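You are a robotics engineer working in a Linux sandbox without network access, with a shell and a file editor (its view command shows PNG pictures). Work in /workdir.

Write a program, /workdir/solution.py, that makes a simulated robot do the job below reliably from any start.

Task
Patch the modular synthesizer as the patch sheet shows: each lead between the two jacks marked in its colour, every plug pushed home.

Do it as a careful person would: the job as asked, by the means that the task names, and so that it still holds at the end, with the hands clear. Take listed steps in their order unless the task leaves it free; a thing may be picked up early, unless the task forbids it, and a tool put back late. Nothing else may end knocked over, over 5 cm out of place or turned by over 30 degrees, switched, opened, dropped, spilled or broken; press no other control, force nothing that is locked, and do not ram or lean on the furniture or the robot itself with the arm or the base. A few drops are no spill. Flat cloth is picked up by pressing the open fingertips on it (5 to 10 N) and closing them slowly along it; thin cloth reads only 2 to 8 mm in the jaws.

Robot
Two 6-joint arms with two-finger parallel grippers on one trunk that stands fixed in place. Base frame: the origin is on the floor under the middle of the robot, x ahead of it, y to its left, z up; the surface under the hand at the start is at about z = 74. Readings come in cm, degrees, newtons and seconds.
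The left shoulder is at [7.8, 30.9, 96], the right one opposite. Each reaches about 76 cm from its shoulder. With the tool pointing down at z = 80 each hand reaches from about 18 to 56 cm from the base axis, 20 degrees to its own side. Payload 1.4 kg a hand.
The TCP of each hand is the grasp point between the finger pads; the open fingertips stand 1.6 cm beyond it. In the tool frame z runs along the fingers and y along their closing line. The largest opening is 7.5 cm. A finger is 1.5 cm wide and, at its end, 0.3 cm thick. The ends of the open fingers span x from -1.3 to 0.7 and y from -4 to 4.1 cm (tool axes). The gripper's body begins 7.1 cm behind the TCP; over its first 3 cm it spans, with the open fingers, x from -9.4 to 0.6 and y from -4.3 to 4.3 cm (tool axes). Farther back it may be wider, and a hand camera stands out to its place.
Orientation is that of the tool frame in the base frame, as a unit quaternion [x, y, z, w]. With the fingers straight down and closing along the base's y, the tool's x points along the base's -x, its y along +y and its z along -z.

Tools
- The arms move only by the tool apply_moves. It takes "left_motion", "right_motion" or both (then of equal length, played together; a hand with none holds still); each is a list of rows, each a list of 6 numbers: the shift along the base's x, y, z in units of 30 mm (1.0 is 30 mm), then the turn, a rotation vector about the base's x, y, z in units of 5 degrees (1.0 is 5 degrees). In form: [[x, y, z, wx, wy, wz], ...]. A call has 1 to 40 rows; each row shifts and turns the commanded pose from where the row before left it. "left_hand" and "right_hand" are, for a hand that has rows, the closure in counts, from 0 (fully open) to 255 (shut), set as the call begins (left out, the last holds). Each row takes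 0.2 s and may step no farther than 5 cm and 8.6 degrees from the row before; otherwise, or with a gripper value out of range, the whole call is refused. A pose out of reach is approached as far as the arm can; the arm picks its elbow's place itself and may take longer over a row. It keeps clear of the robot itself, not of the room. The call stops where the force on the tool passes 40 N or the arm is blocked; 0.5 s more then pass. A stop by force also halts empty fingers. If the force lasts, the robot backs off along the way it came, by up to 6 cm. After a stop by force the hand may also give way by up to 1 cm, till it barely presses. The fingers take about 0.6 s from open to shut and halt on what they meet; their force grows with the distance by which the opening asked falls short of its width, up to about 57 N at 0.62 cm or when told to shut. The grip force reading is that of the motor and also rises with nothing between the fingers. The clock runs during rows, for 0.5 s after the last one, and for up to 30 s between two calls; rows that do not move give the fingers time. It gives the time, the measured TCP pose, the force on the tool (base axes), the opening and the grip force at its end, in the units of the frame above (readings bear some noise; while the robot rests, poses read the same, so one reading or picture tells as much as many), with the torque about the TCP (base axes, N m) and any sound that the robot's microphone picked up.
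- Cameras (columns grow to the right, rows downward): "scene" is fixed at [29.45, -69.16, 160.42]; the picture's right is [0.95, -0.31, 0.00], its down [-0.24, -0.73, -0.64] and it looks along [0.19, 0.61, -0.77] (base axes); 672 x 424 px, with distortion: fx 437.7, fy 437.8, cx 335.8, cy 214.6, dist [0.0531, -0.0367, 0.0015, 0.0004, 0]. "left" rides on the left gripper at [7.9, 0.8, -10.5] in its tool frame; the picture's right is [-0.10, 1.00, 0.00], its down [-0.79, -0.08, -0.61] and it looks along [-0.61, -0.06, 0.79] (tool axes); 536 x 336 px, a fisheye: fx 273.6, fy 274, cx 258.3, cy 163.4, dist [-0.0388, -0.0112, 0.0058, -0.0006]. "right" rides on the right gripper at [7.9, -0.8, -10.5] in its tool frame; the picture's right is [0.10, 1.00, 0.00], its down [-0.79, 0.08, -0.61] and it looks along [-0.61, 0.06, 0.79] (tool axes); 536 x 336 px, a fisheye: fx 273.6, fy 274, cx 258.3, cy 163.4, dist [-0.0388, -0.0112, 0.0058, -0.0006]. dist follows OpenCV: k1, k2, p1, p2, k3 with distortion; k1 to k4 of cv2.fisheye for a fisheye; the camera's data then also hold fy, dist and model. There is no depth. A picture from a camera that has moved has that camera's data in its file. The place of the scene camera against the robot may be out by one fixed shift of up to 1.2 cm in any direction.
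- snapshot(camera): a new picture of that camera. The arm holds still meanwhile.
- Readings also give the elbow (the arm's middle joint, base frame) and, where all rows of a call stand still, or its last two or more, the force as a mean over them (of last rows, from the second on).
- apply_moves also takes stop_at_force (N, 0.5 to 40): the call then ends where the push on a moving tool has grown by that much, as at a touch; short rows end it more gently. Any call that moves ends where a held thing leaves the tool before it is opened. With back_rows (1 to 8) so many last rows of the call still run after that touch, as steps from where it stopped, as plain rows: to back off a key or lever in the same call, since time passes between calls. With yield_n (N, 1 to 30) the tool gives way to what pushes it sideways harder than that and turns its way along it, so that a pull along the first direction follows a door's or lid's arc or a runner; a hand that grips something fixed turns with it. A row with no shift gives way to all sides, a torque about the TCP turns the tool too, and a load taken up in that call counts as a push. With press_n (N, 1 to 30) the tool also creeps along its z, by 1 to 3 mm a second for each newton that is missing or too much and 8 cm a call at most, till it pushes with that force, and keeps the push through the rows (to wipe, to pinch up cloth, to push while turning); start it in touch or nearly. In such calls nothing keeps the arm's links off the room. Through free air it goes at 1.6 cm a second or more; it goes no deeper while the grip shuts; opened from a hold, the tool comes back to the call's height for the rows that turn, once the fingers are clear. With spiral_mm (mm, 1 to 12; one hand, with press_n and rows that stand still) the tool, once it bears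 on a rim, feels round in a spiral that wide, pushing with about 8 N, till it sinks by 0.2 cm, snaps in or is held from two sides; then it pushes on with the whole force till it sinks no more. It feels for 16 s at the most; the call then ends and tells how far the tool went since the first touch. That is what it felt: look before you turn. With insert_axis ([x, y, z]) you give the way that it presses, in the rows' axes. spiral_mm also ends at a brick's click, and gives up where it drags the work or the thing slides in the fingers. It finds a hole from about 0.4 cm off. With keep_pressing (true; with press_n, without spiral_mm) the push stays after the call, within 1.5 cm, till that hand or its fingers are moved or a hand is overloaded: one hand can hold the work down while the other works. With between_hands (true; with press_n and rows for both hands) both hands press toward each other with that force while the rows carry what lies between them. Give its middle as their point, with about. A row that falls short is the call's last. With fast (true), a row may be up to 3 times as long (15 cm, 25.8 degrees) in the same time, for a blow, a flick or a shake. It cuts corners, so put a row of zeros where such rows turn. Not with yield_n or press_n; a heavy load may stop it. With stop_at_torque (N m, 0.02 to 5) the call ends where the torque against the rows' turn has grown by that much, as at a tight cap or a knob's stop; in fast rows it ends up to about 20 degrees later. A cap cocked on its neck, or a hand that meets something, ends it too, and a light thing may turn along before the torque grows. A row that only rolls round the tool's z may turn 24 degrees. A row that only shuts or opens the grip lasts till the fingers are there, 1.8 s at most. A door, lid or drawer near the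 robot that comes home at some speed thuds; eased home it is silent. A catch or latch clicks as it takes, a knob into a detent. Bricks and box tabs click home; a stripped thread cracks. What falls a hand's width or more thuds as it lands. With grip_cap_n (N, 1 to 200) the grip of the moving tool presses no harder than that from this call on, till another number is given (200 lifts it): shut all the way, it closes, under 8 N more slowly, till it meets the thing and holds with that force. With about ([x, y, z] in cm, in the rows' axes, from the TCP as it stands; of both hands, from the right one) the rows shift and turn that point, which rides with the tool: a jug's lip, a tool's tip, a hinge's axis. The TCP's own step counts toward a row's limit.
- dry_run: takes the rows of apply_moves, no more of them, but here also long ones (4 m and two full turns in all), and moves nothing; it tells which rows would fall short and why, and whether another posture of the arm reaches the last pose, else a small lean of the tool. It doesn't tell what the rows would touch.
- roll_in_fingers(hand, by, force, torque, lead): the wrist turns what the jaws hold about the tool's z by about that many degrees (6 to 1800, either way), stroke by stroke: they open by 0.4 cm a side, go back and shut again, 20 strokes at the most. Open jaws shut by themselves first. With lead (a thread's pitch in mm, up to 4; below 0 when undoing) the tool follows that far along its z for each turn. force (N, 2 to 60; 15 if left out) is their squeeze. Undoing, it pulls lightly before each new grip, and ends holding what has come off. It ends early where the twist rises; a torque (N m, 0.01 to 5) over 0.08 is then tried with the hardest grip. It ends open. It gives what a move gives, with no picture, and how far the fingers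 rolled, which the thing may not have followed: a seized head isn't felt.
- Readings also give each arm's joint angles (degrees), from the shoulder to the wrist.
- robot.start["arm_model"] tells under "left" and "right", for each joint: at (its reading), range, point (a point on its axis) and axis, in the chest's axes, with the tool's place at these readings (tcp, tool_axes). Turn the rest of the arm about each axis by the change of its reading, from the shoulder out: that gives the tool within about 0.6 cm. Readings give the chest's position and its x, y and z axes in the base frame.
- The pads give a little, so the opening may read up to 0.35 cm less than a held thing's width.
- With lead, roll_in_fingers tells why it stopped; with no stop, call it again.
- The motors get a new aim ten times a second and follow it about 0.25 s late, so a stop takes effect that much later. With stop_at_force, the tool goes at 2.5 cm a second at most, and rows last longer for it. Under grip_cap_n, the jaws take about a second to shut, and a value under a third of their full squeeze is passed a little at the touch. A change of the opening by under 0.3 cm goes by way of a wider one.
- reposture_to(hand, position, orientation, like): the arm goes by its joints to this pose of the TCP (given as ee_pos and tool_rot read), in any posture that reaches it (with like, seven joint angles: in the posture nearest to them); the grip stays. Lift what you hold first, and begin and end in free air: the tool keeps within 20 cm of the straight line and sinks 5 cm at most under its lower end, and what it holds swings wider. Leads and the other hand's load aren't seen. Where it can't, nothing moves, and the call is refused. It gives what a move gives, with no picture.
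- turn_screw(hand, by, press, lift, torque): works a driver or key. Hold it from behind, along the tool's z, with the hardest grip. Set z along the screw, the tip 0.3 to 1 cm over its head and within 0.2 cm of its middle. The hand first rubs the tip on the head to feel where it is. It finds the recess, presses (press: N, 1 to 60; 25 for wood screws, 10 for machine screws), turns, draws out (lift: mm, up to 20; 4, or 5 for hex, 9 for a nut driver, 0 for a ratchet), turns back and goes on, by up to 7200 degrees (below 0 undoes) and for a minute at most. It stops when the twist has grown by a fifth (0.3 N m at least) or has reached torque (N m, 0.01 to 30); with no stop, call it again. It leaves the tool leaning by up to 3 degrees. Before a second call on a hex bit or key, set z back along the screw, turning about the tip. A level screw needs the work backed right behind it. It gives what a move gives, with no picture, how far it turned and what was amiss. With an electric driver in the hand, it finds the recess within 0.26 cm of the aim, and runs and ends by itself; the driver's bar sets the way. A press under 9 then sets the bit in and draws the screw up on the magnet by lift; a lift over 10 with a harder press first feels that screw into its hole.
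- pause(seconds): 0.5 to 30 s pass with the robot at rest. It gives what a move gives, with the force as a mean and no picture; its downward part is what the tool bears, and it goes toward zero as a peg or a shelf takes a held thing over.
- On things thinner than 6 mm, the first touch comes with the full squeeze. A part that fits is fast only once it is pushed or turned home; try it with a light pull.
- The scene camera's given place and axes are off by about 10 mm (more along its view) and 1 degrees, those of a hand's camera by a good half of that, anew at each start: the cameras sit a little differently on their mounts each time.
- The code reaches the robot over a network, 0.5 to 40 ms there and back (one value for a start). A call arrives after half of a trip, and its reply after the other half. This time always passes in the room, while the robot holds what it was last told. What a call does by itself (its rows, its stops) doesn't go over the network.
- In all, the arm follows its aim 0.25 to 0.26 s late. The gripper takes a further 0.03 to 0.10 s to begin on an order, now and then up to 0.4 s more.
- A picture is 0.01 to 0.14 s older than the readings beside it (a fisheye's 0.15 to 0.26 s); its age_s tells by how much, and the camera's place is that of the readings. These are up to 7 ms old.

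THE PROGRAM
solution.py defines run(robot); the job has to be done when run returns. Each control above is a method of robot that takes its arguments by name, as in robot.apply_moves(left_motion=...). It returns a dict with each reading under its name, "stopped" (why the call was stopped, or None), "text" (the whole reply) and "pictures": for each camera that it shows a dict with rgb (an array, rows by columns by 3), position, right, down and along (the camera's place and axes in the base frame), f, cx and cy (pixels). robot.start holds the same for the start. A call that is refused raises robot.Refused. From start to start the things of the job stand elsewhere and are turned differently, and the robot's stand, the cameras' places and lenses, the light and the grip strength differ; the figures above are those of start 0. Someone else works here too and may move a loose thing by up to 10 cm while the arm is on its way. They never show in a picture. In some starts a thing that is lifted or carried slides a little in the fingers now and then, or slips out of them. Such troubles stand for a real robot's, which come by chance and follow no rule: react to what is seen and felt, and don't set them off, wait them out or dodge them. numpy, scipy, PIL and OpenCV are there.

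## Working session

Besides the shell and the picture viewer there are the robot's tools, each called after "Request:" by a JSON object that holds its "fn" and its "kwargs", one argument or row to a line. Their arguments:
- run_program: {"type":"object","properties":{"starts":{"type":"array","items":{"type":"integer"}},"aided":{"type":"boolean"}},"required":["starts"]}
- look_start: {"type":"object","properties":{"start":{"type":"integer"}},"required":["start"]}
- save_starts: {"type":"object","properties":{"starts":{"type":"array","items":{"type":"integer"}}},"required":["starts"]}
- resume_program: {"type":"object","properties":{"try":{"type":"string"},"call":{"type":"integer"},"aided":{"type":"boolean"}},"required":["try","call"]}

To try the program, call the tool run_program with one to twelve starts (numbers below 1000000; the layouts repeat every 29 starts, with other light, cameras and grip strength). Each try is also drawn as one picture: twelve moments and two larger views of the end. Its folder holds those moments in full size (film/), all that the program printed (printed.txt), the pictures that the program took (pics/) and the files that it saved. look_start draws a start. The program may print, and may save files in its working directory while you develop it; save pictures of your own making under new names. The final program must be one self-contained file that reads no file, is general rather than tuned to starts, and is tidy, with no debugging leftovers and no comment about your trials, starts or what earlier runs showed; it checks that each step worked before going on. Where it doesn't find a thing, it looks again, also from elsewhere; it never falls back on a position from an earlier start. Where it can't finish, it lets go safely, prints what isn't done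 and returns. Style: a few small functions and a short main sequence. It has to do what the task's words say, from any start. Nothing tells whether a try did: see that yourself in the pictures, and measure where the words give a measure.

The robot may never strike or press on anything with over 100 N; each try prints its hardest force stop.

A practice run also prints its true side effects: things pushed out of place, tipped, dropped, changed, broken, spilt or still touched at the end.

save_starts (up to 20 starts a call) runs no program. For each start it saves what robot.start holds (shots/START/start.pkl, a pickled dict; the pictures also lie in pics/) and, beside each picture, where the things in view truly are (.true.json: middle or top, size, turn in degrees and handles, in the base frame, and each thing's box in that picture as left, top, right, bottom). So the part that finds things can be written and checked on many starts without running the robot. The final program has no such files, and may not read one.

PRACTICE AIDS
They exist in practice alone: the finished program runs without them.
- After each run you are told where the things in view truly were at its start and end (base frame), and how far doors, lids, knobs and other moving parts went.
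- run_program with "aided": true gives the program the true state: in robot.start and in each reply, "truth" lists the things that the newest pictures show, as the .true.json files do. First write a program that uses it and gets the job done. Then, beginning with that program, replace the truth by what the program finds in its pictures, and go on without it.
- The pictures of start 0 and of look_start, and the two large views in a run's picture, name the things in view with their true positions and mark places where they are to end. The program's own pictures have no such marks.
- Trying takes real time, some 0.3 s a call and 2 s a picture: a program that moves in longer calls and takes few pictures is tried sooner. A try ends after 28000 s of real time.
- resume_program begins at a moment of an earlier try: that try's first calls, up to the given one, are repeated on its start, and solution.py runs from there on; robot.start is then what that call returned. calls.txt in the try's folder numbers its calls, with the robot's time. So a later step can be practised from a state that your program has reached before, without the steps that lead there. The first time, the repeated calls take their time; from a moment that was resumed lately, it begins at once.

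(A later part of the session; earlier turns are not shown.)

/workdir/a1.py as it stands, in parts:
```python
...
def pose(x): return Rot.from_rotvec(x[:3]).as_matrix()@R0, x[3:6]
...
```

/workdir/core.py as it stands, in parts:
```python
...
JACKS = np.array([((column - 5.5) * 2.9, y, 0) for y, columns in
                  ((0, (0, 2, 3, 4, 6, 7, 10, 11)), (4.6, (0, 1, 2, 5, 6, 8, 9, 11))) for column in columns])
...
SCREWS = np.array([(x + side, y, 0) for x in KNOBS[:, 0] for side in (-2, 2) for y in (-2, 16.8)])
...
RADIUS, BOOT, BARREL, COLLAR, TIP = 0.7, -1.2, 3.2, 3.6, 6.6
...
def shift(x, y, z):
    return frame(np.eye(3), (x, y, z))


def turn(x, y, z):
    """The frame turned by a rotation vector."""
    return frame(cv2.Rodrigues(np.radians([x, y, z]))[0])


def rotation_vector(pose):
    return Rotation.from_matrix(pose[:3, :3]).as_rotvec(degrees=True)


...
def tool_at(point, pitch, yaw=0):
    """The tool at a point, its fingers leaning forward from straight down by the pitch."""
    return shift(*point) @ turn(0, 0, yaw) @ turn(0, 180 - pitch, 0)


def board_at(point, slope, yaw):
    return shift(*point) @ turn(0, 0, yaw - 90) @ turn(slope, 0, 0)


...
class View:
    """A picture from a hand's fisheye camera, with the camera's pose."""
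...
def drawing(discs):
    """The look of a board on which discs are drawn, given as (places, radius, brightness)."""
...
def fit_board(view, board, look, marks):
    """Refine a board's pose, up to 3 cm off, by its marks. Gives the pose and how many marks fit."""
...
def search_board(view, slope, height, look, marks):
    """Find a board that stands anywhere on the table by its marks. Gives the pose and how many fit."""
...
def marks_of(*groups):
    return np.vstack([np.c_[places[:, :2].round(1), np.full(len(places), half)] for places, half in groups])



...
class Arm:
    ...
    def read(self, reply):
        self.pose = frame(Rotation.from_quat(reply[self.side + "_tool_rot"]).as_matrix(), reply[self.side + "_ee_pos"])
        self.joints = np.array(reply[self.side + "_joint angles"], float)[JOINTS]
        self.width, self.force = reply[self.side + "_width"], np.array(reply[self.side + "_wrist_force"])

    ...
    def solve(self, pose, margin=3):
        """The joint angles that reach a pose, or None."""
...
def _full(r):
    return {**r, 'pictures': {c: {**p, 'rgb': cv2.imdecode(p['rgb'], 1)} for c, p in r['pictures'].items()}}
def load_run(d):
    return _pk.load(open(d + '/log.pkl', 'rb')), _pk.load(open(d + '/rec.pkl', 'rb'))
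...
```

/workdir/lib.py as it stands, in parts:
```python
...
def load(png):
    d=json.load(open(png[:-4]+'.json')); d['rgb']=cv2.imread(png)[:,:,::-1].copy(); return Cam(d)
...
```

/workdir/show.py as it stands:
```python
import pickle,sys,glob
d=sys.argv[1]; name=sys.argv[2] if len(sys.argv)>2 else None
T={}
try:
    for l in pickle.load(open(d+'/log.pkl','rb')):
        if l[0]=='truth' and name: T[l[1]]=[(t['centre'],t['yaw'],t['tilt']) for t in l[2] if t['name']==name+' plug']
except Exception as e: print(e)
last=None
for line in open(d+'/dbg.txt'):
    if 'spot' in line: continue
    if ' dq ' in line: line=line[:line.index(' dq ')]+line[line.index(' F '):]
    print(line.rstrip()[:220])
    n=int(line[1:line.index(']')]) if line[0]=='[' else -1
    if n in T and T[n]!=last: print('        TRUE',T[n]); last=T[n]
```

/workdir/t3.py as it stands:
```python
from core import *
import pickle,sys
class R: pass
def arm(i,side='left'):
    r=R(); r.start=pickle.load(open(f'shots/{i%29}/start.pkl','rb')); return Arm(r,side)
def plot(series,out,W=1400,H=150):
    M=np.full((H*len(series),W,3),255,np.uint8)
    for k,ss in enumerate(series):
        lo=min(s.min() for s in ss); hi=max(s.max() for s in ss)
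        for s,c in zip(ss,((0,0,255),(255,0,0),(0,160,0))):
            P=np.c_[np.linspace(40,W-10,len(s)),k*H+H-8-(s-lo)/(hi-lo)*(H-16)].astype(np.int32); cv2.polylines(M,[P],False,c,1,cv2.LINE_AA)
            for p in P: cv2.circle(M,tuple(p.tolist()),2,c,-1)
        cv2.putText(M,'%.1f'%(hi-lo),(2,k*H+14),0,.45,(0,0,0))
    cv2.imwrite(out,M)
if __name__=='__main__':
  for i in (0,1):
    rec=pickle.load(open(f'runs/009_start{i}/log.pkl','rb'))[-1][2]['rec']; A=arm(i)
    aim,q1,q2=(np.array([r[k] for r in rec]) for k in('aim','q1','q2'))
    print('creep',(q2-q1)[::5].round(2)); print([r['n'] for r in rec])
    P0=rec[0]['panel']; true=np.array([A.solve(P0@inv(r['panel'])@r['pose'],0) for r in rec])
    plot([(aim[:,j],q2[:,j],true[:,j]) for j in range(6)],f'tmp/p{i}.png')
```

View /workdir/tmp/m.png

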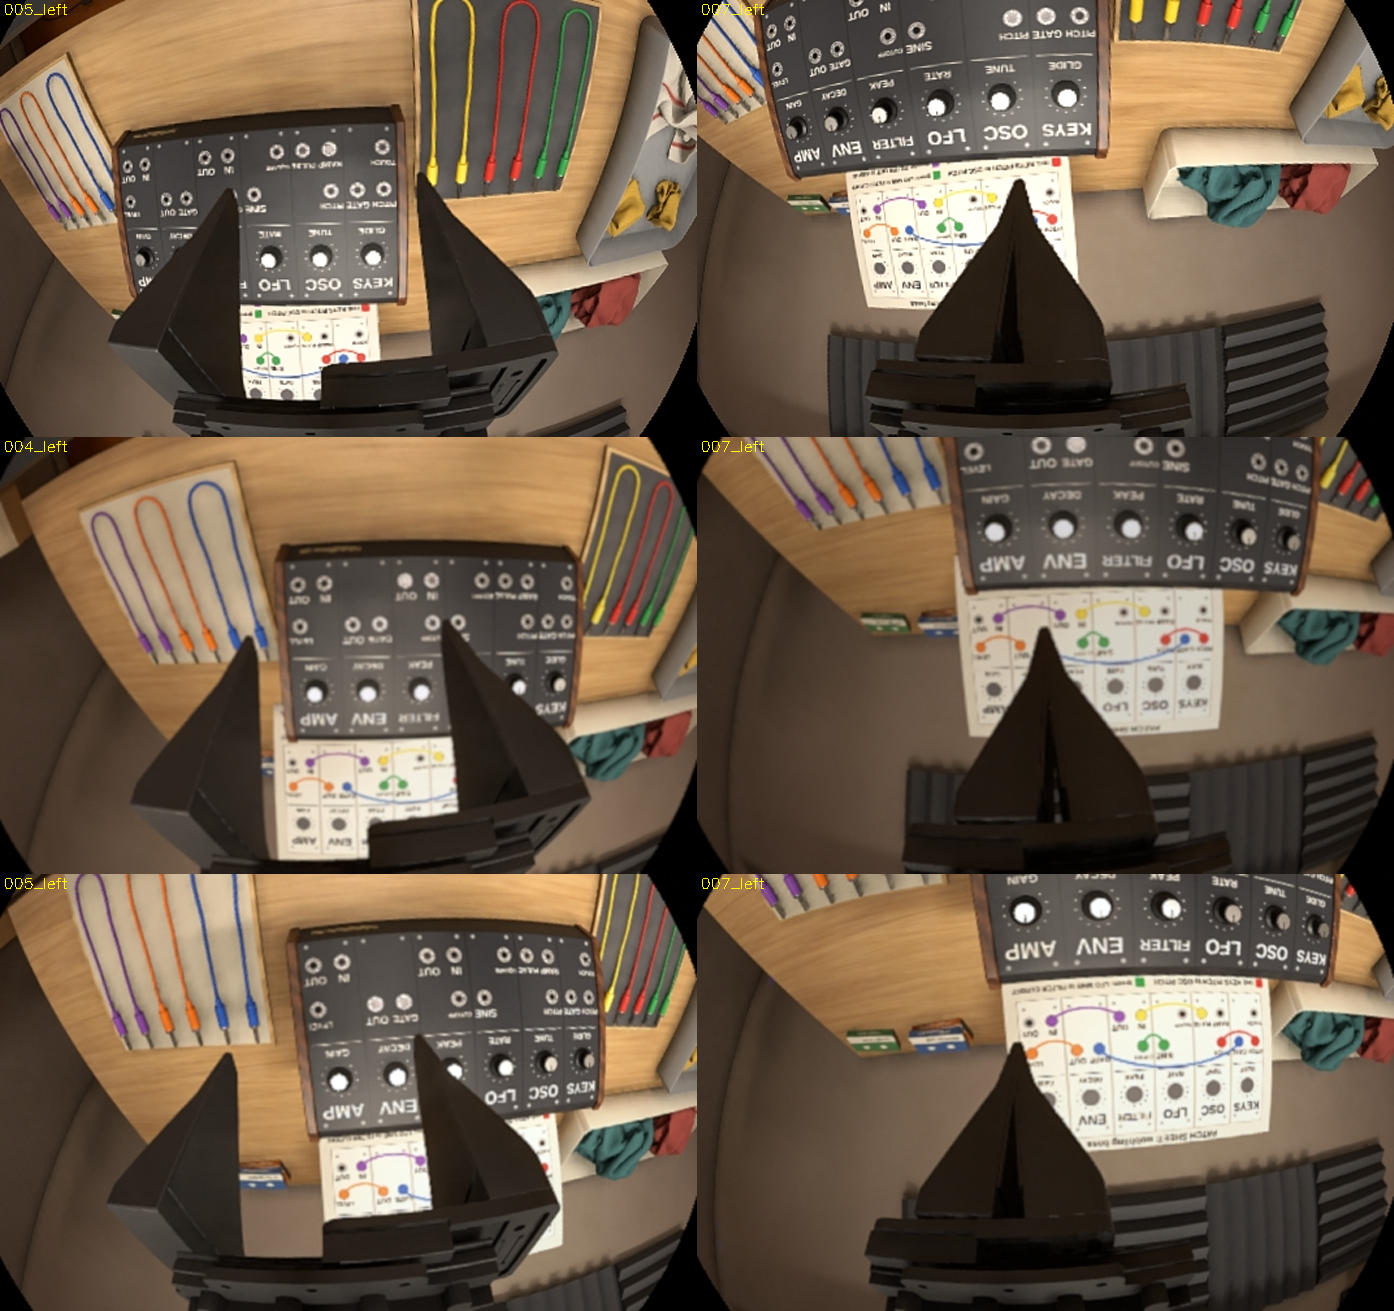

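```bash
cd /workdir; cat > t8.py <<'EOF'
from t3 import *
import json,glob
def layout(i):
    P={}
    for f in glob.glob(f'shots/{i%29}/pics/*.true.json'):
        for t in json.load(open(f))['things']:
            if t['name'].endswith('plug'): P[(t['name'].split()[0],tuple(t['centre']))]=t['yaw']+90
    return P
if __name__=='__main__':
  for i in range(29):
    P=layout(i); s=''
    for c in ('green','red','yellow','blue','orange','purple'):
        q=sorted([(k[1][1],k[1][0],y) for k,y in P.items() if k[0]==c],reverse=True)
        s+=' %s:'%c[0]+','.join('(%.0f %.0f %.0f)'%(x,y,a) for y,x,a in q[:1])+('' if len(q)==2 else '!')
    print(i,s)
EOF
python3 t8.py; python3 - <<'EOF'
import pickle
s=pickle.load(open('/workdir/shots/0/start.pkl','rb'))
print(s['arm_model']['left']['range']); print(s['arm_model']['left']['point']); print(s['arm_model']['left']['at'],s['arm_model']['left']['tcp'])
EOF
python3 show.py runs/013_start0 yellow | tail -12
```

```text
0  g:(51 44 0) r:(51 36 0) y:(51 28 0)! b:(49 -23 2) o:(50 -32 2)! p:(50 -40 2)
1  g:(52 64 -3) r:(52 56 -3) y:(51 48 -3) b:(53 -4 -1) o:! p:(53 -20 -1)
2  g:(42 60 2) r:(43 51 2) y:(43 43 2) b:(41 -9 6) o:! p:(43 -26 6)
3  g:(41 70 0) r:(41 61 0) y:(41 53 0) b:(42 0 10) o:! p:(45 -16 10)
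4  g:(51 54 0) r:(51 46 0) y:(51 38 0) b:(55 -13 1) o:! p:(55 -30 1)
5  g:(45 59 0) r:(45 51 0) y:(45 43 0) b:(48 -9 2) o:! p:(48 -25 2)
6  g:(41 70 0) r:(41 61 0) y:(41 53 0) b:(44 1 1) o:! p:(44 -16 1)
7  g:(51 64 0) r:(51 56 0) y:(51 48 0) b:(50 -4 0) o:! p:(50 -20 0)
8  g:(46 64 0) r:(46 56 0) y:(46 48 0) b:(46 -4 -2) o:! p:(45 -21 -2)
9  g:(50 60 1) r:(50 51 1) y:(50 43 1) b:(51 -10 -2) o:! p:(51 -27 -2)
10  g:(55 39 1) r:(55 30 1) y:(55 22 1) b:(58 -29 2) o:! p:(58 -46 2)
11  g:(46 50 0) r:(46 41 0) y:(46 33 0) b:(45 -19 5) o:! p:(46 -36 5)
12  g:(51 64 0) r:(51 56 0) y:(51 48 0) b:(50 -4 -1) o:! p:(50 -21 -1)
13  g:(47 70 -1) r:(47 61 -1) y:(47 53 -1) b:(46 0 -6) o:! p:(44 -16 -6)
14  g:(46 50 0) r:(46 41 0) y:(46 33 0) b:(46 -18 6) o:! p:(48 -34 6)
15  g:(46 50 0) r:(46 41 0) y:(46 33 0) b:(49 -18 -1) o:! p:(49 -34 -1)
16  g:(51 64 0) r:(51 56 0) y:(51 48 0) b:(50 -4 5) o:! p:(51 -21 5)
17  g:(52 59 1) r:(52 51 1) y:(52 43 1) b:(49 -8 1) o:! p:(49 -25 1)
18  g:(46 60 0) r:(46 51 0) y:(46 43 0) b:(48 -10 1) o:! p:(48 -26 1)
19  g:(47 49 -2) r:(47 41 -2) y:(47 33 -2) b:(48 -19 3) o:! p:(49 -35 3)
20  g:(52 64 0) r:(52 56 0) y:(52 48 0) b:(51 -4 0) o:! p:(51 -20 0)
21  g:(46 59 1) r:(46 50 1) y:(46 42 1) b:(48 -10 -1) o:! p:(48 -27 -1)
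22  g:(46 70 0) r:(46 61 0) y:(46 53 0) b:(49 2 -1) o:! p:(48 -15 -1)
23  g:(47 70 0) r:(47 61 0) y:(47 53 0) b:(46 2 0) o:! p:(46 -15 0)
24  g:(46 60 0) r:(46 51 0) y:(46 43 0) b:(46 -9 2) o:! p:(46 -26 2)
25  g:(51 54 0) r:(51 46 0) y:(51 38 0) b:(51 -14 0) o:! p:(51 -30 0)
26  g:(51 54 0) r:(51 46 0) y:(51 38 0) b:(50 -14 3) o:! p:(51 -31 3)
27  g:(46 70 0) r:(46 61 0) y:(46 53 0) b:(46 0 0) o:! p:(45 -17 0)
28  g:(47 70 -5) r:(47 61 -5) y:(46 53 -5) b:(48 1 -4) o:! p:(47 -16 -4)
[[-148.0, 173.0], [-88.0, 118.0], [0.0, 0.0], [2.0, 175.0], [-88.0, 88.0], [2.0, 178.0], [-118.0, 118.0]]
[[6.0, 30.0, -4.09], [7.8, 30.87, 0.0], [7.8, 30.87, 0.0], [10.56, 32.21, 26.22], [33.02, 43.09, 29.89], [36.56, 44.81, 22.48], [33.0, 43.08, 18.96]]
[-25.85, 6.67, 0.0, 88.72, 84.72, 90.03, -25.3] [28.57, 43.04, 5.87]
[53] push 27 tip [ 2.15  0.29 -0.41] rear [ 2.15  0.27 -0.17] [0.39 2.06 0.16] F [-10.8   3.4   9. ] [39.44  7.75 83.81]
        TRUE [([44.9, 25.5, 75.6], -64.0, 90), ([40.4, 8.1, 81.6], -92.0, 36)]
[54]   !! apply_moves None ['heard: snap']
        TRUE [([44.9, 25.4, 75.6], -64.0, 90), ([41.1, 8.0, 80.7], -92.0, 34)]
[55] push 26 tip [ 3.25  0.29 -0.44] rear [ 3.26  0.28 -0.06] [0.33 3.32 0.08] F [-11.3   3.6  12.2] [40.22  7.7  82.89]
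[57] push 25 tip [ 3.22  0.28 -0.58] rear [3.25 0.28 0.07] [ 0.76  5.68 -0.08] F [-12.7   3.4  18. ] [40.37  7.73 82.8 ]
        TRUE [([44.9, 25.4, 75.6], -64.0, 90), ([41.1, 8.0, 80.8], -92.0, 33)]
[59] push 25 tip [ 3.2   0.27 -0.78] rear [3.26 0.28 0.11] [ 0.84  7.68 -0.12] F [-21.7   5.6  21.9] [40.45  7.74 82.68]
[61] push 25 tip [ 3.17  0.32 -0.79] rear [3.24 0.19 0.12] [0.48 7.9  1.14] F [-28.2   6.6  22.9] [40.49  7.69 82.66]
        TRUE [([44.9, 25.4, 75.6], -64.0, 90), ([41.1, 8.0, 80.8], -91.0, 33)]
[63]   !! apply_moves stopped in row 2 (left hand): the force on the tool passed its limit at 40 N (the readings are from after the stop); the commanded pose is now the measured one ['stops so far: 1, the hardest at 40 N
        TRUE [([44.9, 25.4, 75.6], -64.0, 90), ([41.0, 8.0, 80.8], -91.0, 35)]
```

```bash
cd /workdir; cat > t9.py <<'EOF'
from t8 import *
def grasp_pose(pitch, along=-.1, below=0.85):
    t = np.radians(pitch)
    return tool_at((along, 0, 1.6 * np.cos(t) + 0.7 * np.sin(t) - below), pitch)
def plugged(panel, jack, depth, roll=0): return panel @ shift(*JACKS[jack]) @ turn(0, 0, 90) @ turn(0, 90, 0) @ shift(depth - TIP, 0, 0) @ turn(roll,0,0)
names=['L0','L2','L3','L4','L6','L7','L10','L11','U0','U1','U2','U5','U6','U8','U9','U11']
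J={n:i for i,n in enumerate(names)}
job={'yellow':('L3','L6'),'green':('U5','U6'),'blue':('U8','U1'),'purple':('L10','L7'),'orange':('U11','U9')}
for i in (0,10,11,15,25,4,2,5,9,17,1,7,8,16,3,6,13,22):
    P=layout(i); A={s:arm(i,s) for s in('left','right')}
    g=max((k[1] for k in P if k[0]=='green'),key=lambda c:c[1]); y=max((k[1] for k in P if k[0]=='yellow'),key=lambda c:c[1]); b=sorted((k[1] for k in P if k[0]=='blue'),key=lambda c:-c[1])
    yaw=np.degrees(np.arctan2(b[0][0]-y[0],y[1]-b[0][1]))
    panel=board_at(((y[0]+b[0][0])/2-8.7,(g[1]-21+b[0][1])/2+.7,80),35,yaw)
    s='%2d x%.0f y%.0f a%.0f '%(i,panel[0,3],panel[1,3],yaw)
    for c,js in job.items():
        for j in js:
            s+=' '+j+':'
            for side in ('left','right'):
                if c in('yellow','green') and side=='right': continue
                ok=[r for r in (0,10,-10,20,-20,30,-30,40,-40,50,-50,60,-60) if all(A[side].solve(plugged(panel,J[j],d,r)@grasp_pose(p)) is not None for d,p in((1.3,46),(-4,46),(3,65)))]
                s+=(str(abs(ok[0])) if ok else '-')+'/'
            s=s[:-1]
    s+=' | pick L'
    for k in range(4):
        p=shift(b[0][0]-2.7,b[0][1]-4.2*k,75.6)
        ok=[r for r in (0,10,-10,20,-20) if A['left'].solve(p@turn(r,0,0)@grasp_pose(48)) is not None]
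        s+=' '+(str(ok[0]) if ok else '-')
    s+=' R'
    for k in range(0,6,5):
        p=shift(b[0][0]-2.7,b[0][1]-4.2*k,75.6)
        s+=' '+('ok' if A['right'].solve(p@grasp_pose(48)) is not None else '-')
    print(s,flush=True)
EOF
time python3 t9.py
```

```text
 0 x42 y1 a-2  L3:0 L6:10 U5:20 U6:20 U8:30/10 U1:0/40 L10:30/0 L7:10/0 U11:40/0 U9:30/10 | pick L -20 - - - R ok ok
10 x48 y-5 a3  L3:20 L6:30 U5:40 U6:40 U8:50/30 U1:20/50 L10:50/0 L7:40/10 U11:-/30 U9:60/30 | pick L - - - - R ok ok
11 x37 y5 a-1  L3:0 L6:0 U5:0 U6:0 U8:10/10 U1:0/40 L10:10/0 L7:0/0 U11:20/0 U9:20/0 | pick L 0 -10 - - R ok ok
15 x39 y6 a3  L3:0 L6:0 U5:0 U6:10 U8:10/10 U1:0/50 L10:10/0 L7:0/0 U11:30/0 U9:20/10 | pick L 0 -20 - - R ok ok
25 x42 y11 a0  L3:0 L6:0 U5:10 U6:10 U8:20/30 U1:0/60 L10:10/0 L7:0/20 U11:30/10 U9:20/20 | pick L 0 -10 -20 - R ok ok
 4 x44 y11 a4  L3:0 L6:0 U5:10 U6:10 U8:20/40 U1:0/- L10:20/10 L7:0/30 U11:30/30 U9:30/30 | pick L 0 -10 -20 - R ok ok
 2 x33 y15 a-2  L3:0 L6:0 U5:0 U6:0 U8:0/10 U1:0/60 L10:0/0 L7:0/10 U11:0/0 U9:0/10 | pick L 0 0 0 -10 R ok ok
 5 x38 y16 a3  L3:0 L6:0 U5:0 U6:0 U8:0/30 U1:0/- L10:0/0 L7:0/20 U11:10/10 U9:0/20 | pick L 0 0 0 -10 R ok ok
 9 x42 y15 a1  L3:0 L6:0 U5:0 U6:0 U8:10/30 U1:0/- L10:0/10 L7:0/30 U11:20/20 U9:10/30 | pick L 0 0 -10 -20 R ok ok
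17 x42 y16 a-4  L3:0 L6:0 U5:0 U6:0 U8:10/30 U1:0/- L10:0/10 L7:0/30 U11:20/20 U9:10/30 | pick L 0 0 0 -10 R ok ok
 1 x43 y21 a2  L3:0 L6:0 U5:0 U6:0 U8:10/50 U1:0/- L10:0/30 L7:0/40 U11:20/30 U9:10/40 | pick L 0 0 0 -10 R ok ok
 7 x42 y21 a-1  L3:0 L6:0 U5:0 U6:0 U8:0/40 U1:0/- L10:0/20 L7:0/40 U11:10/30 U9:10/40 | pick L 0 0 0 0 R ok ok
 8 x37 y20 a-0  L3:0 L6:0 U5:0 U6:0 U8:0/30 U1:0/- L10:0/10 L7:0/30 U11:0/20 U9:0/20 | pick L 0 0 0 0 R ok ok
16 x42 y20 a-2  L3:0 L6:0 U5:0 U6:0 U8:0/40 U1:0/- L10:0/20 L7:0/30 U11:10/20 U9:10/30 | pick L 0 0 0 0 R ok ok
 3 x33 y25 a1  L3:0 L6:0 U5:0 U6:0 U8:0/30 U1:0/- L10:0/10 L7:0/30 U11:0/20 U9:0/30 | pick L 0 0 0 0 R ok ok
 6 x34 y25 a3  L3:0 L6:0 U5:0 U6:0 U8:0/40 U1:0/- L10:0/10 L7:0/30 U11:0/20 U9:0/30 | pick L 0 0 0 0 R ok ok
13 x38 y25 a-1  L3:0 L6:0 U5:0 U6:0 U8:0/40 U1:0/- L10:0/20 L7:0/40 U11:0/20 U9:0/30 | pick L 0 0 0 0 R ok ok
22 x39 y26 a3  L3:0 L6:0 U5:0 U6:0 U8:0/50 U1:0/- L10:0/30 L7:0/40 U11:0/30 U9:0/40 | pick L 0 0 0 0 R ok ok
real	0m37.207s
user	0m37.305s
sys	0m0.072s
```

```bash
cd /workdir; cat > t10.py <<'EOF'
from t3 import *
from core import _full
look=drawing([(JACKS,.85,1),(JACKS,.4,-.2),(SCREWS,.22,1)]); marks=marks_of((JACKS,1.1),(SCREWS,.5))
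log,rec=load_run('runs/014_start0')
mount=[l for l in log if l[0]=='rough'][0][2]['mount']
A=arm(0); true=None; panel=None; err=np.eye(4)
true=board_at((41.6,.75,80),35,-1.5)
D=[]
for n,(k,kw,r) in enumerate(rec):
    if k!='snapshot' or 'left' not in r['pictures'] or n>36: continue
    r=_full(r); A.read(r); v=View(r['pictures']['left'],A.pose@err@mount)
    p,c=fit_board(v,true,look,marks) if n>2 else search_board(v,35,80,look,marks)
    if c<8: print(n,'none',A.pose[:3,3]); continue
    T=true@inv(p)@A.pose@err; err=inv(A.pose)@T
    print(n,c,A.pose[:3,3].round(0),A.joints.round(0),'dpos',(T-A.pose)[:3,3].round(2),'rot world',rotation_vector(T@inv(A.pose)).round(1),'tool',rotation_vector(err).round(1),'dq',(A.solve(T,0)-A.joints).round(1))
EOF
python3 t10.py 2>&1 | grep -v spot
```

```text
Traceback (most recent call last):
  File "/workdir/t10.py", line 11, in <module>
    r=_full(r); A.read(r); v=View(r['pictures']['left'],A.pose@err@mount)
                ~~~~~~^^^
  File "/workdir/core.py", line 380, in read
    self.pose = frame(Rotation.from_quat(reply[self.side + "_tool_rot"]).as_matrix(), reply[self.side + "_ee_pos"])
                                         ~~~~~^^^^^^^^^^^^^^^^^^^^^^^^^
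KeyError: 'left_tool_rot'
```

```bash
cd /workdir; sed -i "s/    if k!='snapshot' or/    if k=='apply_moves': A.read(r)\n    if k!='snapshot' or/; s/r=_full(r); A.read(r); v=/r=_full(r); v=/" t10.py; python3 t10.py 2>&1 | grep -v spot
```

```text
2 34 [ 30.  12. 103.] [36.  8. 84. 80. 96. 35.] dpos [ 0.04  0.04 -0.01] rot world [-0.2  2.3  1.2] tool [-0.   2.3 -1.2] dq [-1.   1.8 -1.9  2.  -1.4  0.5]
4 36 [33. 45. 99.] [-27.  11.  89.  74.  88. -26.] dpos [-1.12 -0.76  0.19] rot world [-2.3  0.5  2. ] tool [ 2.1  0.5 -2.2] dq [-0.8 -1.5  1.5  1.5 -1.7  1.4]
6 25 [44. 29. 89.] [ 2. 27. 90. 54. 90.  2.] dpos [-0.76  0.17  0.1 ] rot world [-1.6  2.   1.3] tool [ 1.4  2.  -1.5] dq [-1.   0.1 -0.2  2.2 -1.6  0.5]
8 12 [49. 25. 82.] [  7.  31. 103.  22.  93.   7.] dpos [-0.73  0.68 -0.19] rot world [-0.8  2.3  1.3] tool [ 0.2  2.3 -1.5] dq [-1.2  0.3 -0.4  2.4 -1.1  0.5]
10 none [49.02 23.24 80.31]
12 none [48.57 23.27 79.17]
17 24 [34.  8. 93.] [33. 33. 74. 79. 87. 30.] dpos [ 0.58  0.19 -0.01] rot world [-0.5  1.9  1.7] tool [ 0.8  1.9 -1.6] dq [-1.4  2.2 -2.9  2.1 -1.4  0.2]
19 24 [36.  8. 90.] [31. 42. 68. 79. 86. 28.] dpos [0.53 0.12 0.11] rot world [-0.5  1.9  1.9] tool [ 1.   1.9 -1.8] dq [-1.3  2.2 -3.3  2.5 -1.5  0.4]
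21 25 [38.  8. 88.] [31. 46. 66. 76. 86. 27.] dpos [0.47 0.17 0.12] rot world [-0.8  2.   2. ] tool [ 1.2  1.9 -1.8] dq [-1.4  2.2 -3.5  2.6 -1.6  0.4]
23 25 [38.  8. 87.] [30. 48. 64. 78. 87. 27.] dpos [0.5  0.16 0.11] rot world [-0.8  2.   2. ] tool [ 1.3  2.  -1.7] dq [-1.3  2.3 -3.7  2.7 -1.7  0.4]
25 24 [38.  8. 87.] [30. 50. 62. 78. 86. 27.] dpos [0.56 0.22 0.11] rot world [-0.7  1.9  2. ] tool [ 1.1  1.9 -1.8] dq [-1.4  2.3 -3.9  2.8 -1.5  0.4]
27 24 [39.  8. 86.] [30. 51. 61. 78. 86. 26.] dpos [0.48 0.23 0.14] rot world [-0.8  2.1  2. ] tool [ 1.2  2.1 -1.7] dq [-1.4  2.3 -3.9  2.9 -1.8  0.3]
29 24 [39.  8. 85.] [29. 52. 61. 77. 86. 26.] dpos [0.51 0.2  0.14] rot world [-0.8  2.   2. ] tool [ 1.3  1.9 -1.8] dq [-1.4  2.3 -3.9  3.  -1.8  0.3]
31 22 [39.  8. 85.] [29. 53. 60. 77. 87. 26.] dpos [0.5  0.24 0.13] rot world [-0.8  2.   2. ] tool [ 1.2  2.  -1.7] dq [-1.4  2.4 -3.9  2.9 -1.8  0.3]
33 25 [39.  8. 85.] [32. 35. 88. 51. 93. 30.] dpos [ 0.27  0.6  -0.12] rot world [-0.2  2.7  1.6] tool [ 0.2  2.7 -1.6] dq [-1.6  1.9 -2.6  2.8 -1.5  0.1]
35 27 [39.  8. 85.] [33. 35. 88. 51. 93. 29.] dpos [ 0.36  0.55 -0.13] rot world [-0.1  2.5  1.7] tool [ 0.1  2.5 -1.7] dq [-1.6  2.  -2.6  2.7 -1.4  0.3]
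```

```bash
cd /workdir; python3 show.py runs/014_start0 yellow | grep -v " id " | cut -c1-170 | sed -n 14,90p
```

```text
[12] plug 0.86 [48.43 23.08 76.38] [-0.06  1.09  0.99] tool in plug [0.09 0.19 2.8 ]
[13]   move left 4 [48.13 23.13 77.36] err [-0.32  0.05 -0.03] [0.33 0.35 0.12] F [0.1 1.7 4.2] w 3.61
[15]   move left 5 [48.42 23.04 81.81] err [ 0.16 -0.03  0.35] [-0.21 -0.11 -0.09] F [-0.5  1.7 -3.2] w 1.28
        TRUE [([51.1, 27.8, 75.6], -93.0, 90), ([51.2, 23.4, 79.8], -90.0, 90)]
[16]   move left 18 [34.1   8.02 93.24] err [ 0.16 -0.1  -0.28] [-0.2  -0.04 -0.4 ] F [ 7.6 -5.2  1. ] w 1.28
        TRUE [([44.8, 25.7, 75.6], -63.0, 90), ([35.1, 8.4, 90.2], -94.0, 39)]
[17] held 0.74 1.28 [-0.09  0.    1.34] [43.19 -0.05] panel 24 tip [-8.16 -0.03  0.81] [-0.45 -3.29 -0.4 ]
        TRUE [([44.8, 25.7, 75.6], -62.0, 90), ([35.1, 8.4, 90.2], -94.0, 39)]
[18]   move left 8 [36.05  8.15 89.58] err [-0.25  0.24 -0.03] [ 0.45  0.28 -0.22] F [-9.2  5.1 -1.3] w 1.28
        TRUE [([44.9, 25.6, 75.6], -63.0, 90), ([36.8, 8.5, 86.6], -94.0, 36)]
[19] held 0.74 1.28 [-0.15  0.01  1.35] [43.32 -0.34] panel 24 tip [-4.19  0.14 -0.11] [0.2  0.41 0.04]
[20]   move left 6 [37.83  7.73 87.71] err [ 0.43 -0.23 -0.16] [-0.35 -1.09 -0.33] F [-9.2  4.  -1.6] w 1.28
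        TRUE [([44.9, 25.6, 75.6], -63.0, 90), ([38.6, 8.0, 84.8], -94.0, 37)]
[21] held 0.77 1.28 [-0.18  0.01  1.38] [42.86 -0.47] panel 25 tip [-1.6  -0.29  0.44] [-0.15 -1.46 -0.74]
[22]   move left 5 [38.01  8.   87.01] err [-0.    0.07 -0.04] [0.11 0.05 0.06] F [-10.5   4.2  -0.9] w 1.28
        TRUE [([44.9, 25.6, 75.6], -63.0, 90), ([38.8, 8.3, 84.1], -94.0, 36)]
[23] held 0.77 1.28 [-0.2   0.02  1.39] [42.54 -0.5 ] panel 25 tip [-0.91  0.07  0.03] [-0.04 -0.27  0.04]
[24]   move left 4 [38.32  7.82 86.54] err [ 0.01 -0.1  -0.06] [0.   0.08 0.06] F [-10.    5.1  -1.6] w 1.28
        TRUE [([44.9, 25.6, 75.6], -63.0, 90), ([39.1, 8.2, 83.6], -94.0, 35)]
[25] held 0.77 1.28 [-0.19  0.01  1.39] [42.63 -0.47] panel 24 tip [-0.33 -0.03  0.03] [-0.03  0.09  0.21]
[26]   move left 4 [38.77  7.91 86.  ] err [-0.02  0.06  0.14] [-0.04  0.2   0.4 ] F [-6.2  3.1  0.7] w 1.28
        TRUE [([44.9, 25.6, 75.6], -63.0, 90), ([39.5, 8.2, 83.1], -94.0, 35)]
[27] held 0.74 1.28 [-0.18  0.01  1.38] [42.7  -0.46] panel 24 tip [0.28 0.06 0.  ] [-0.41  0.46  0.08]
[28]   move left 5 [39.14  7.85 85.3 ] err [-0.19  0.02  0.13] [-0.42  0.36  0.06] F [-11.4   4.7   0.5] w 1.28
        TRUE [([44.9, 25.6, 75.6], -64.0, 90), ([39.9, 8.1, 82.4], -94.0, 35)]
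[29] held 0.74 1.28 [-0.2   0.01  1.39] [42.76 -0.55] panel 24 tip [ 1.1  -0.07 -0.05] [-0.41  0.28 -0.4 ]
[32]   move left 10 [38.67  7.72 84.73] err [-0.04 -0.15 -0.01] [-0.17  0.23  0.55] F [ 7.6 -4.  -1.4] w 2.67
        TRUE [([44.9, 25.6, 75.6], -64.0, 90), ([39.8, 8.1, 82.3], -93.0, 37)]
[35] push 27 tip [ 1.25  0.35 -0.4 ] rear [ 1.25  0.35 -0.31] [ 0.25  0.86 -0.05] F [ 7.1 -3.9  0.4] [38.64  7.63 84.73]
        TRUE [([44.9, 25.5, 75.6], -64.0, 90), ([39.8, 8.2, 82.3], -92.0, 37)]
[36] force 4 [-0.5   0.93 -0.01 -0.59  0.25 -0.01] [-0.16  0.56 -0.11 -0.74  0.96 -0.02]
[37] push 27 tip [ 1.25  0.33 -0.4 ] rear [ 1.25  0.34 -0.31] [ 0.25  0.83 -0.07] F [-0.6 -0.9  1.6] [38.72  7.77 84.62]
[38] force 8 [-1.01  1.86 -0.02 -1.17  0.51 -0.01] [-0.42  1.13 -0.11 -1.48  1.83 -0.05]
[39] push 27 tip [ 1.25  0.33 -0.4 ] rear [ 1.25  0.34 -0.31] [ 0.25  0.83 -0.08] F [-2.   0.2  3.6] [38.79  7.83 84.62]
[40] force 12 [-1.52  2.79 -0.02 -1.75  0.76 -0.02] [-0.69  1.7  -0.11 -2.21  2.72 -0.08]
[41] push 27 tip [ 1.3   0.32 -0.41] rear [ 1.3   0.33 -0.31] [ 0.25  0.81 -0.07] F [-7.7  2.2  3.4] [38.82  7.85 84.53]
[42] force 16 [-2.03  3.72 -0.02 -2.33  1.02 -0.03] [-1.06  2.06 -0.01 -2.94  3.71 -0.11]
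        TRUE [([44.9, 25.5, 75.6], -64.0, 90), ([39.9, 8.1, 82.1], -92.0, 37)]
[43] push 27 tip [ 1.45  0.32 -0.4 ] rear [ 1.45  0.32 -0.32] [ 0.23  0.76 -0.04] F [-9.5  2.6  4. ] [38.92  7.92 84.39]
[44] force 20 [-2.55  4.64 -0.03 -2.92  1.28 -0.04] [-1.23  2.23 -0.02 -2.98  4.6  -0.14]
        TRUE [([44.9, 25.5, 75.6], -64.0, 90), ([40.2, 8.1, 81.8], -92.0, 37)]
[45] push 28 tip [ 1.88  0.31 -0.39] rear [ 1.88  0.32 -0.32] [ 0.05  0.59 -0.05] F [-7.6  0.8  5.3] [39.19  7.88 84.  ]
[46] force 24 [-3.06  5.58 -0.02 -3.49  1.54 -0.04] [-1.49  2.7  -0.02 -3.6   5.58 -0.17]
        TRUE [([44.9, 25.5, 75.6], -64.0, 90), ([40.2, 8.1, 81.7], -92.0, 37)]
[47] push 27 tip [ 1.98  0.31 -0.39] rear [ 1.98  0.31 -0.33] [ 0.02  0.53 -0.03] F [-11.1   0.6   6.9] [39.25  7.91 83.89]
[48] force 28 [-3.58  6.52 -0.01 -4.06  1.8  -0.05] [-1.87  3.37  0.09 -4.52  6.48 -0.2 ]
[49] push 27 tip [ 1.99  0.31 -0.39] rear [ 1.99  0.31 -0.33] [ 0.02  0.56 -0.02] F [-12.9   0.8   8.8] [39.28  7.94 83.86]
        TRUE [([44.9, 25.5, 75.6], -64.0, 90), ([40.2, 8.1, 81.7], -93.0, 37)]
        TRUE [([44.9, 25.5, 75.6], -64.0, 90), ([40.2, 8.0, 81.7], -91.0, 37)]
[62] force 28 [-3.62  6.51 -0.02 -4.07  1.82 -0.05] [-1.99  2.96  0.48 -8.22  7.98 -0.91]
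        TRUE [([44.9, 25.5, 75.6], -64.0, 90), ([40.2, 8.1, 81.7], -91.0, 37)]
[63] push 27 tip [ 2.03  0.3  -0.38] rear [ 2.03  0.23 -0.31] [-0.4   0.61  0.58] F [-11.7   0.   10.2] [39.39  7.89 83.84]
[64] force 34 [-4.38  7.89 -0.05 -4.95  2.2  -0.06] [ -2.44   3.85   0.47 -10.05   9.71  -0.65]
        TRUE [([44.9, 25.5, 75.6], -64.0, 90), ([40.3, 8.1, 81.6], -91.0, 37)]
[65] push 27 tip [ 2.13  0.3  -0.37] rear [ 2.13  0.25 -0.31] [-0.21  0.56  0.44] F [-13.   -0.8  13.1] [39.49  7.93 83.73]
[66] force 40 [-5.18  9.27 -0.06 -5.82  2.6  -0.08] [ -2.91   4.64   0.46 -11.75  11.43  -0.7 ]
        TRUE [([44.9, 25.5, 75.6], -64.0, 90), ([40.4, 8.1, 81.5], -91.0, 37)]
[67] push 27 tip [ 2.23  0.3  -0.37] rear [ 2.23  0.25 -0.31] [-0.25  0.52  0.45] F [-13.7  -0.7  17.4] [39.57  8.   83.6 ]
[68] force 46 [-6.01 10.65 -0.07 -6.69  3.02 -0.09] [ -3.2    4.43   0.95 -12.94  13.41  -0.76]
        TRUE [([45.0, 25.4, 75.6], -62.0, 90), ([40.8, 8.0, 80.9], -91.0, 37)]
[69] push 26 tip [ 2.99  0.3  -0.34] rear [ 2.99  0.24 -0.3 ] [-0.5   0.38  0.54] F [-16.3  -0.7  17.2] [40.06  7.99 82.96]
[70]   !! apply_moves None ['heard: snap']
        TRUE [([45.0, 25.4, 75.6], -62.0, 90), ([41.0, 8.0, 80.7], -91.0, 37)]
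[70] force 52 [-6.82 12.01 -0.11 -7.57  3.42 -0.11] [ -3.59   5.1    0.92 -14.46  15.15  -0.81]
[71] push 26 tip [ 3.25  0.31 -0.33] rear [ 3.25  0.24 -0.29] [-0.61  0.27  0.56] F [-15.3  -4.7  19.8] [40.25  8.04 82.73]
[73] push 26 tip [ 3.25  0.31 -0.32] rear [ 3.25  0.24 -0.28] [-0.64  0.38  0.53] F [-3.5  2.8  0.4] [39.94  7.67 83.03]
```

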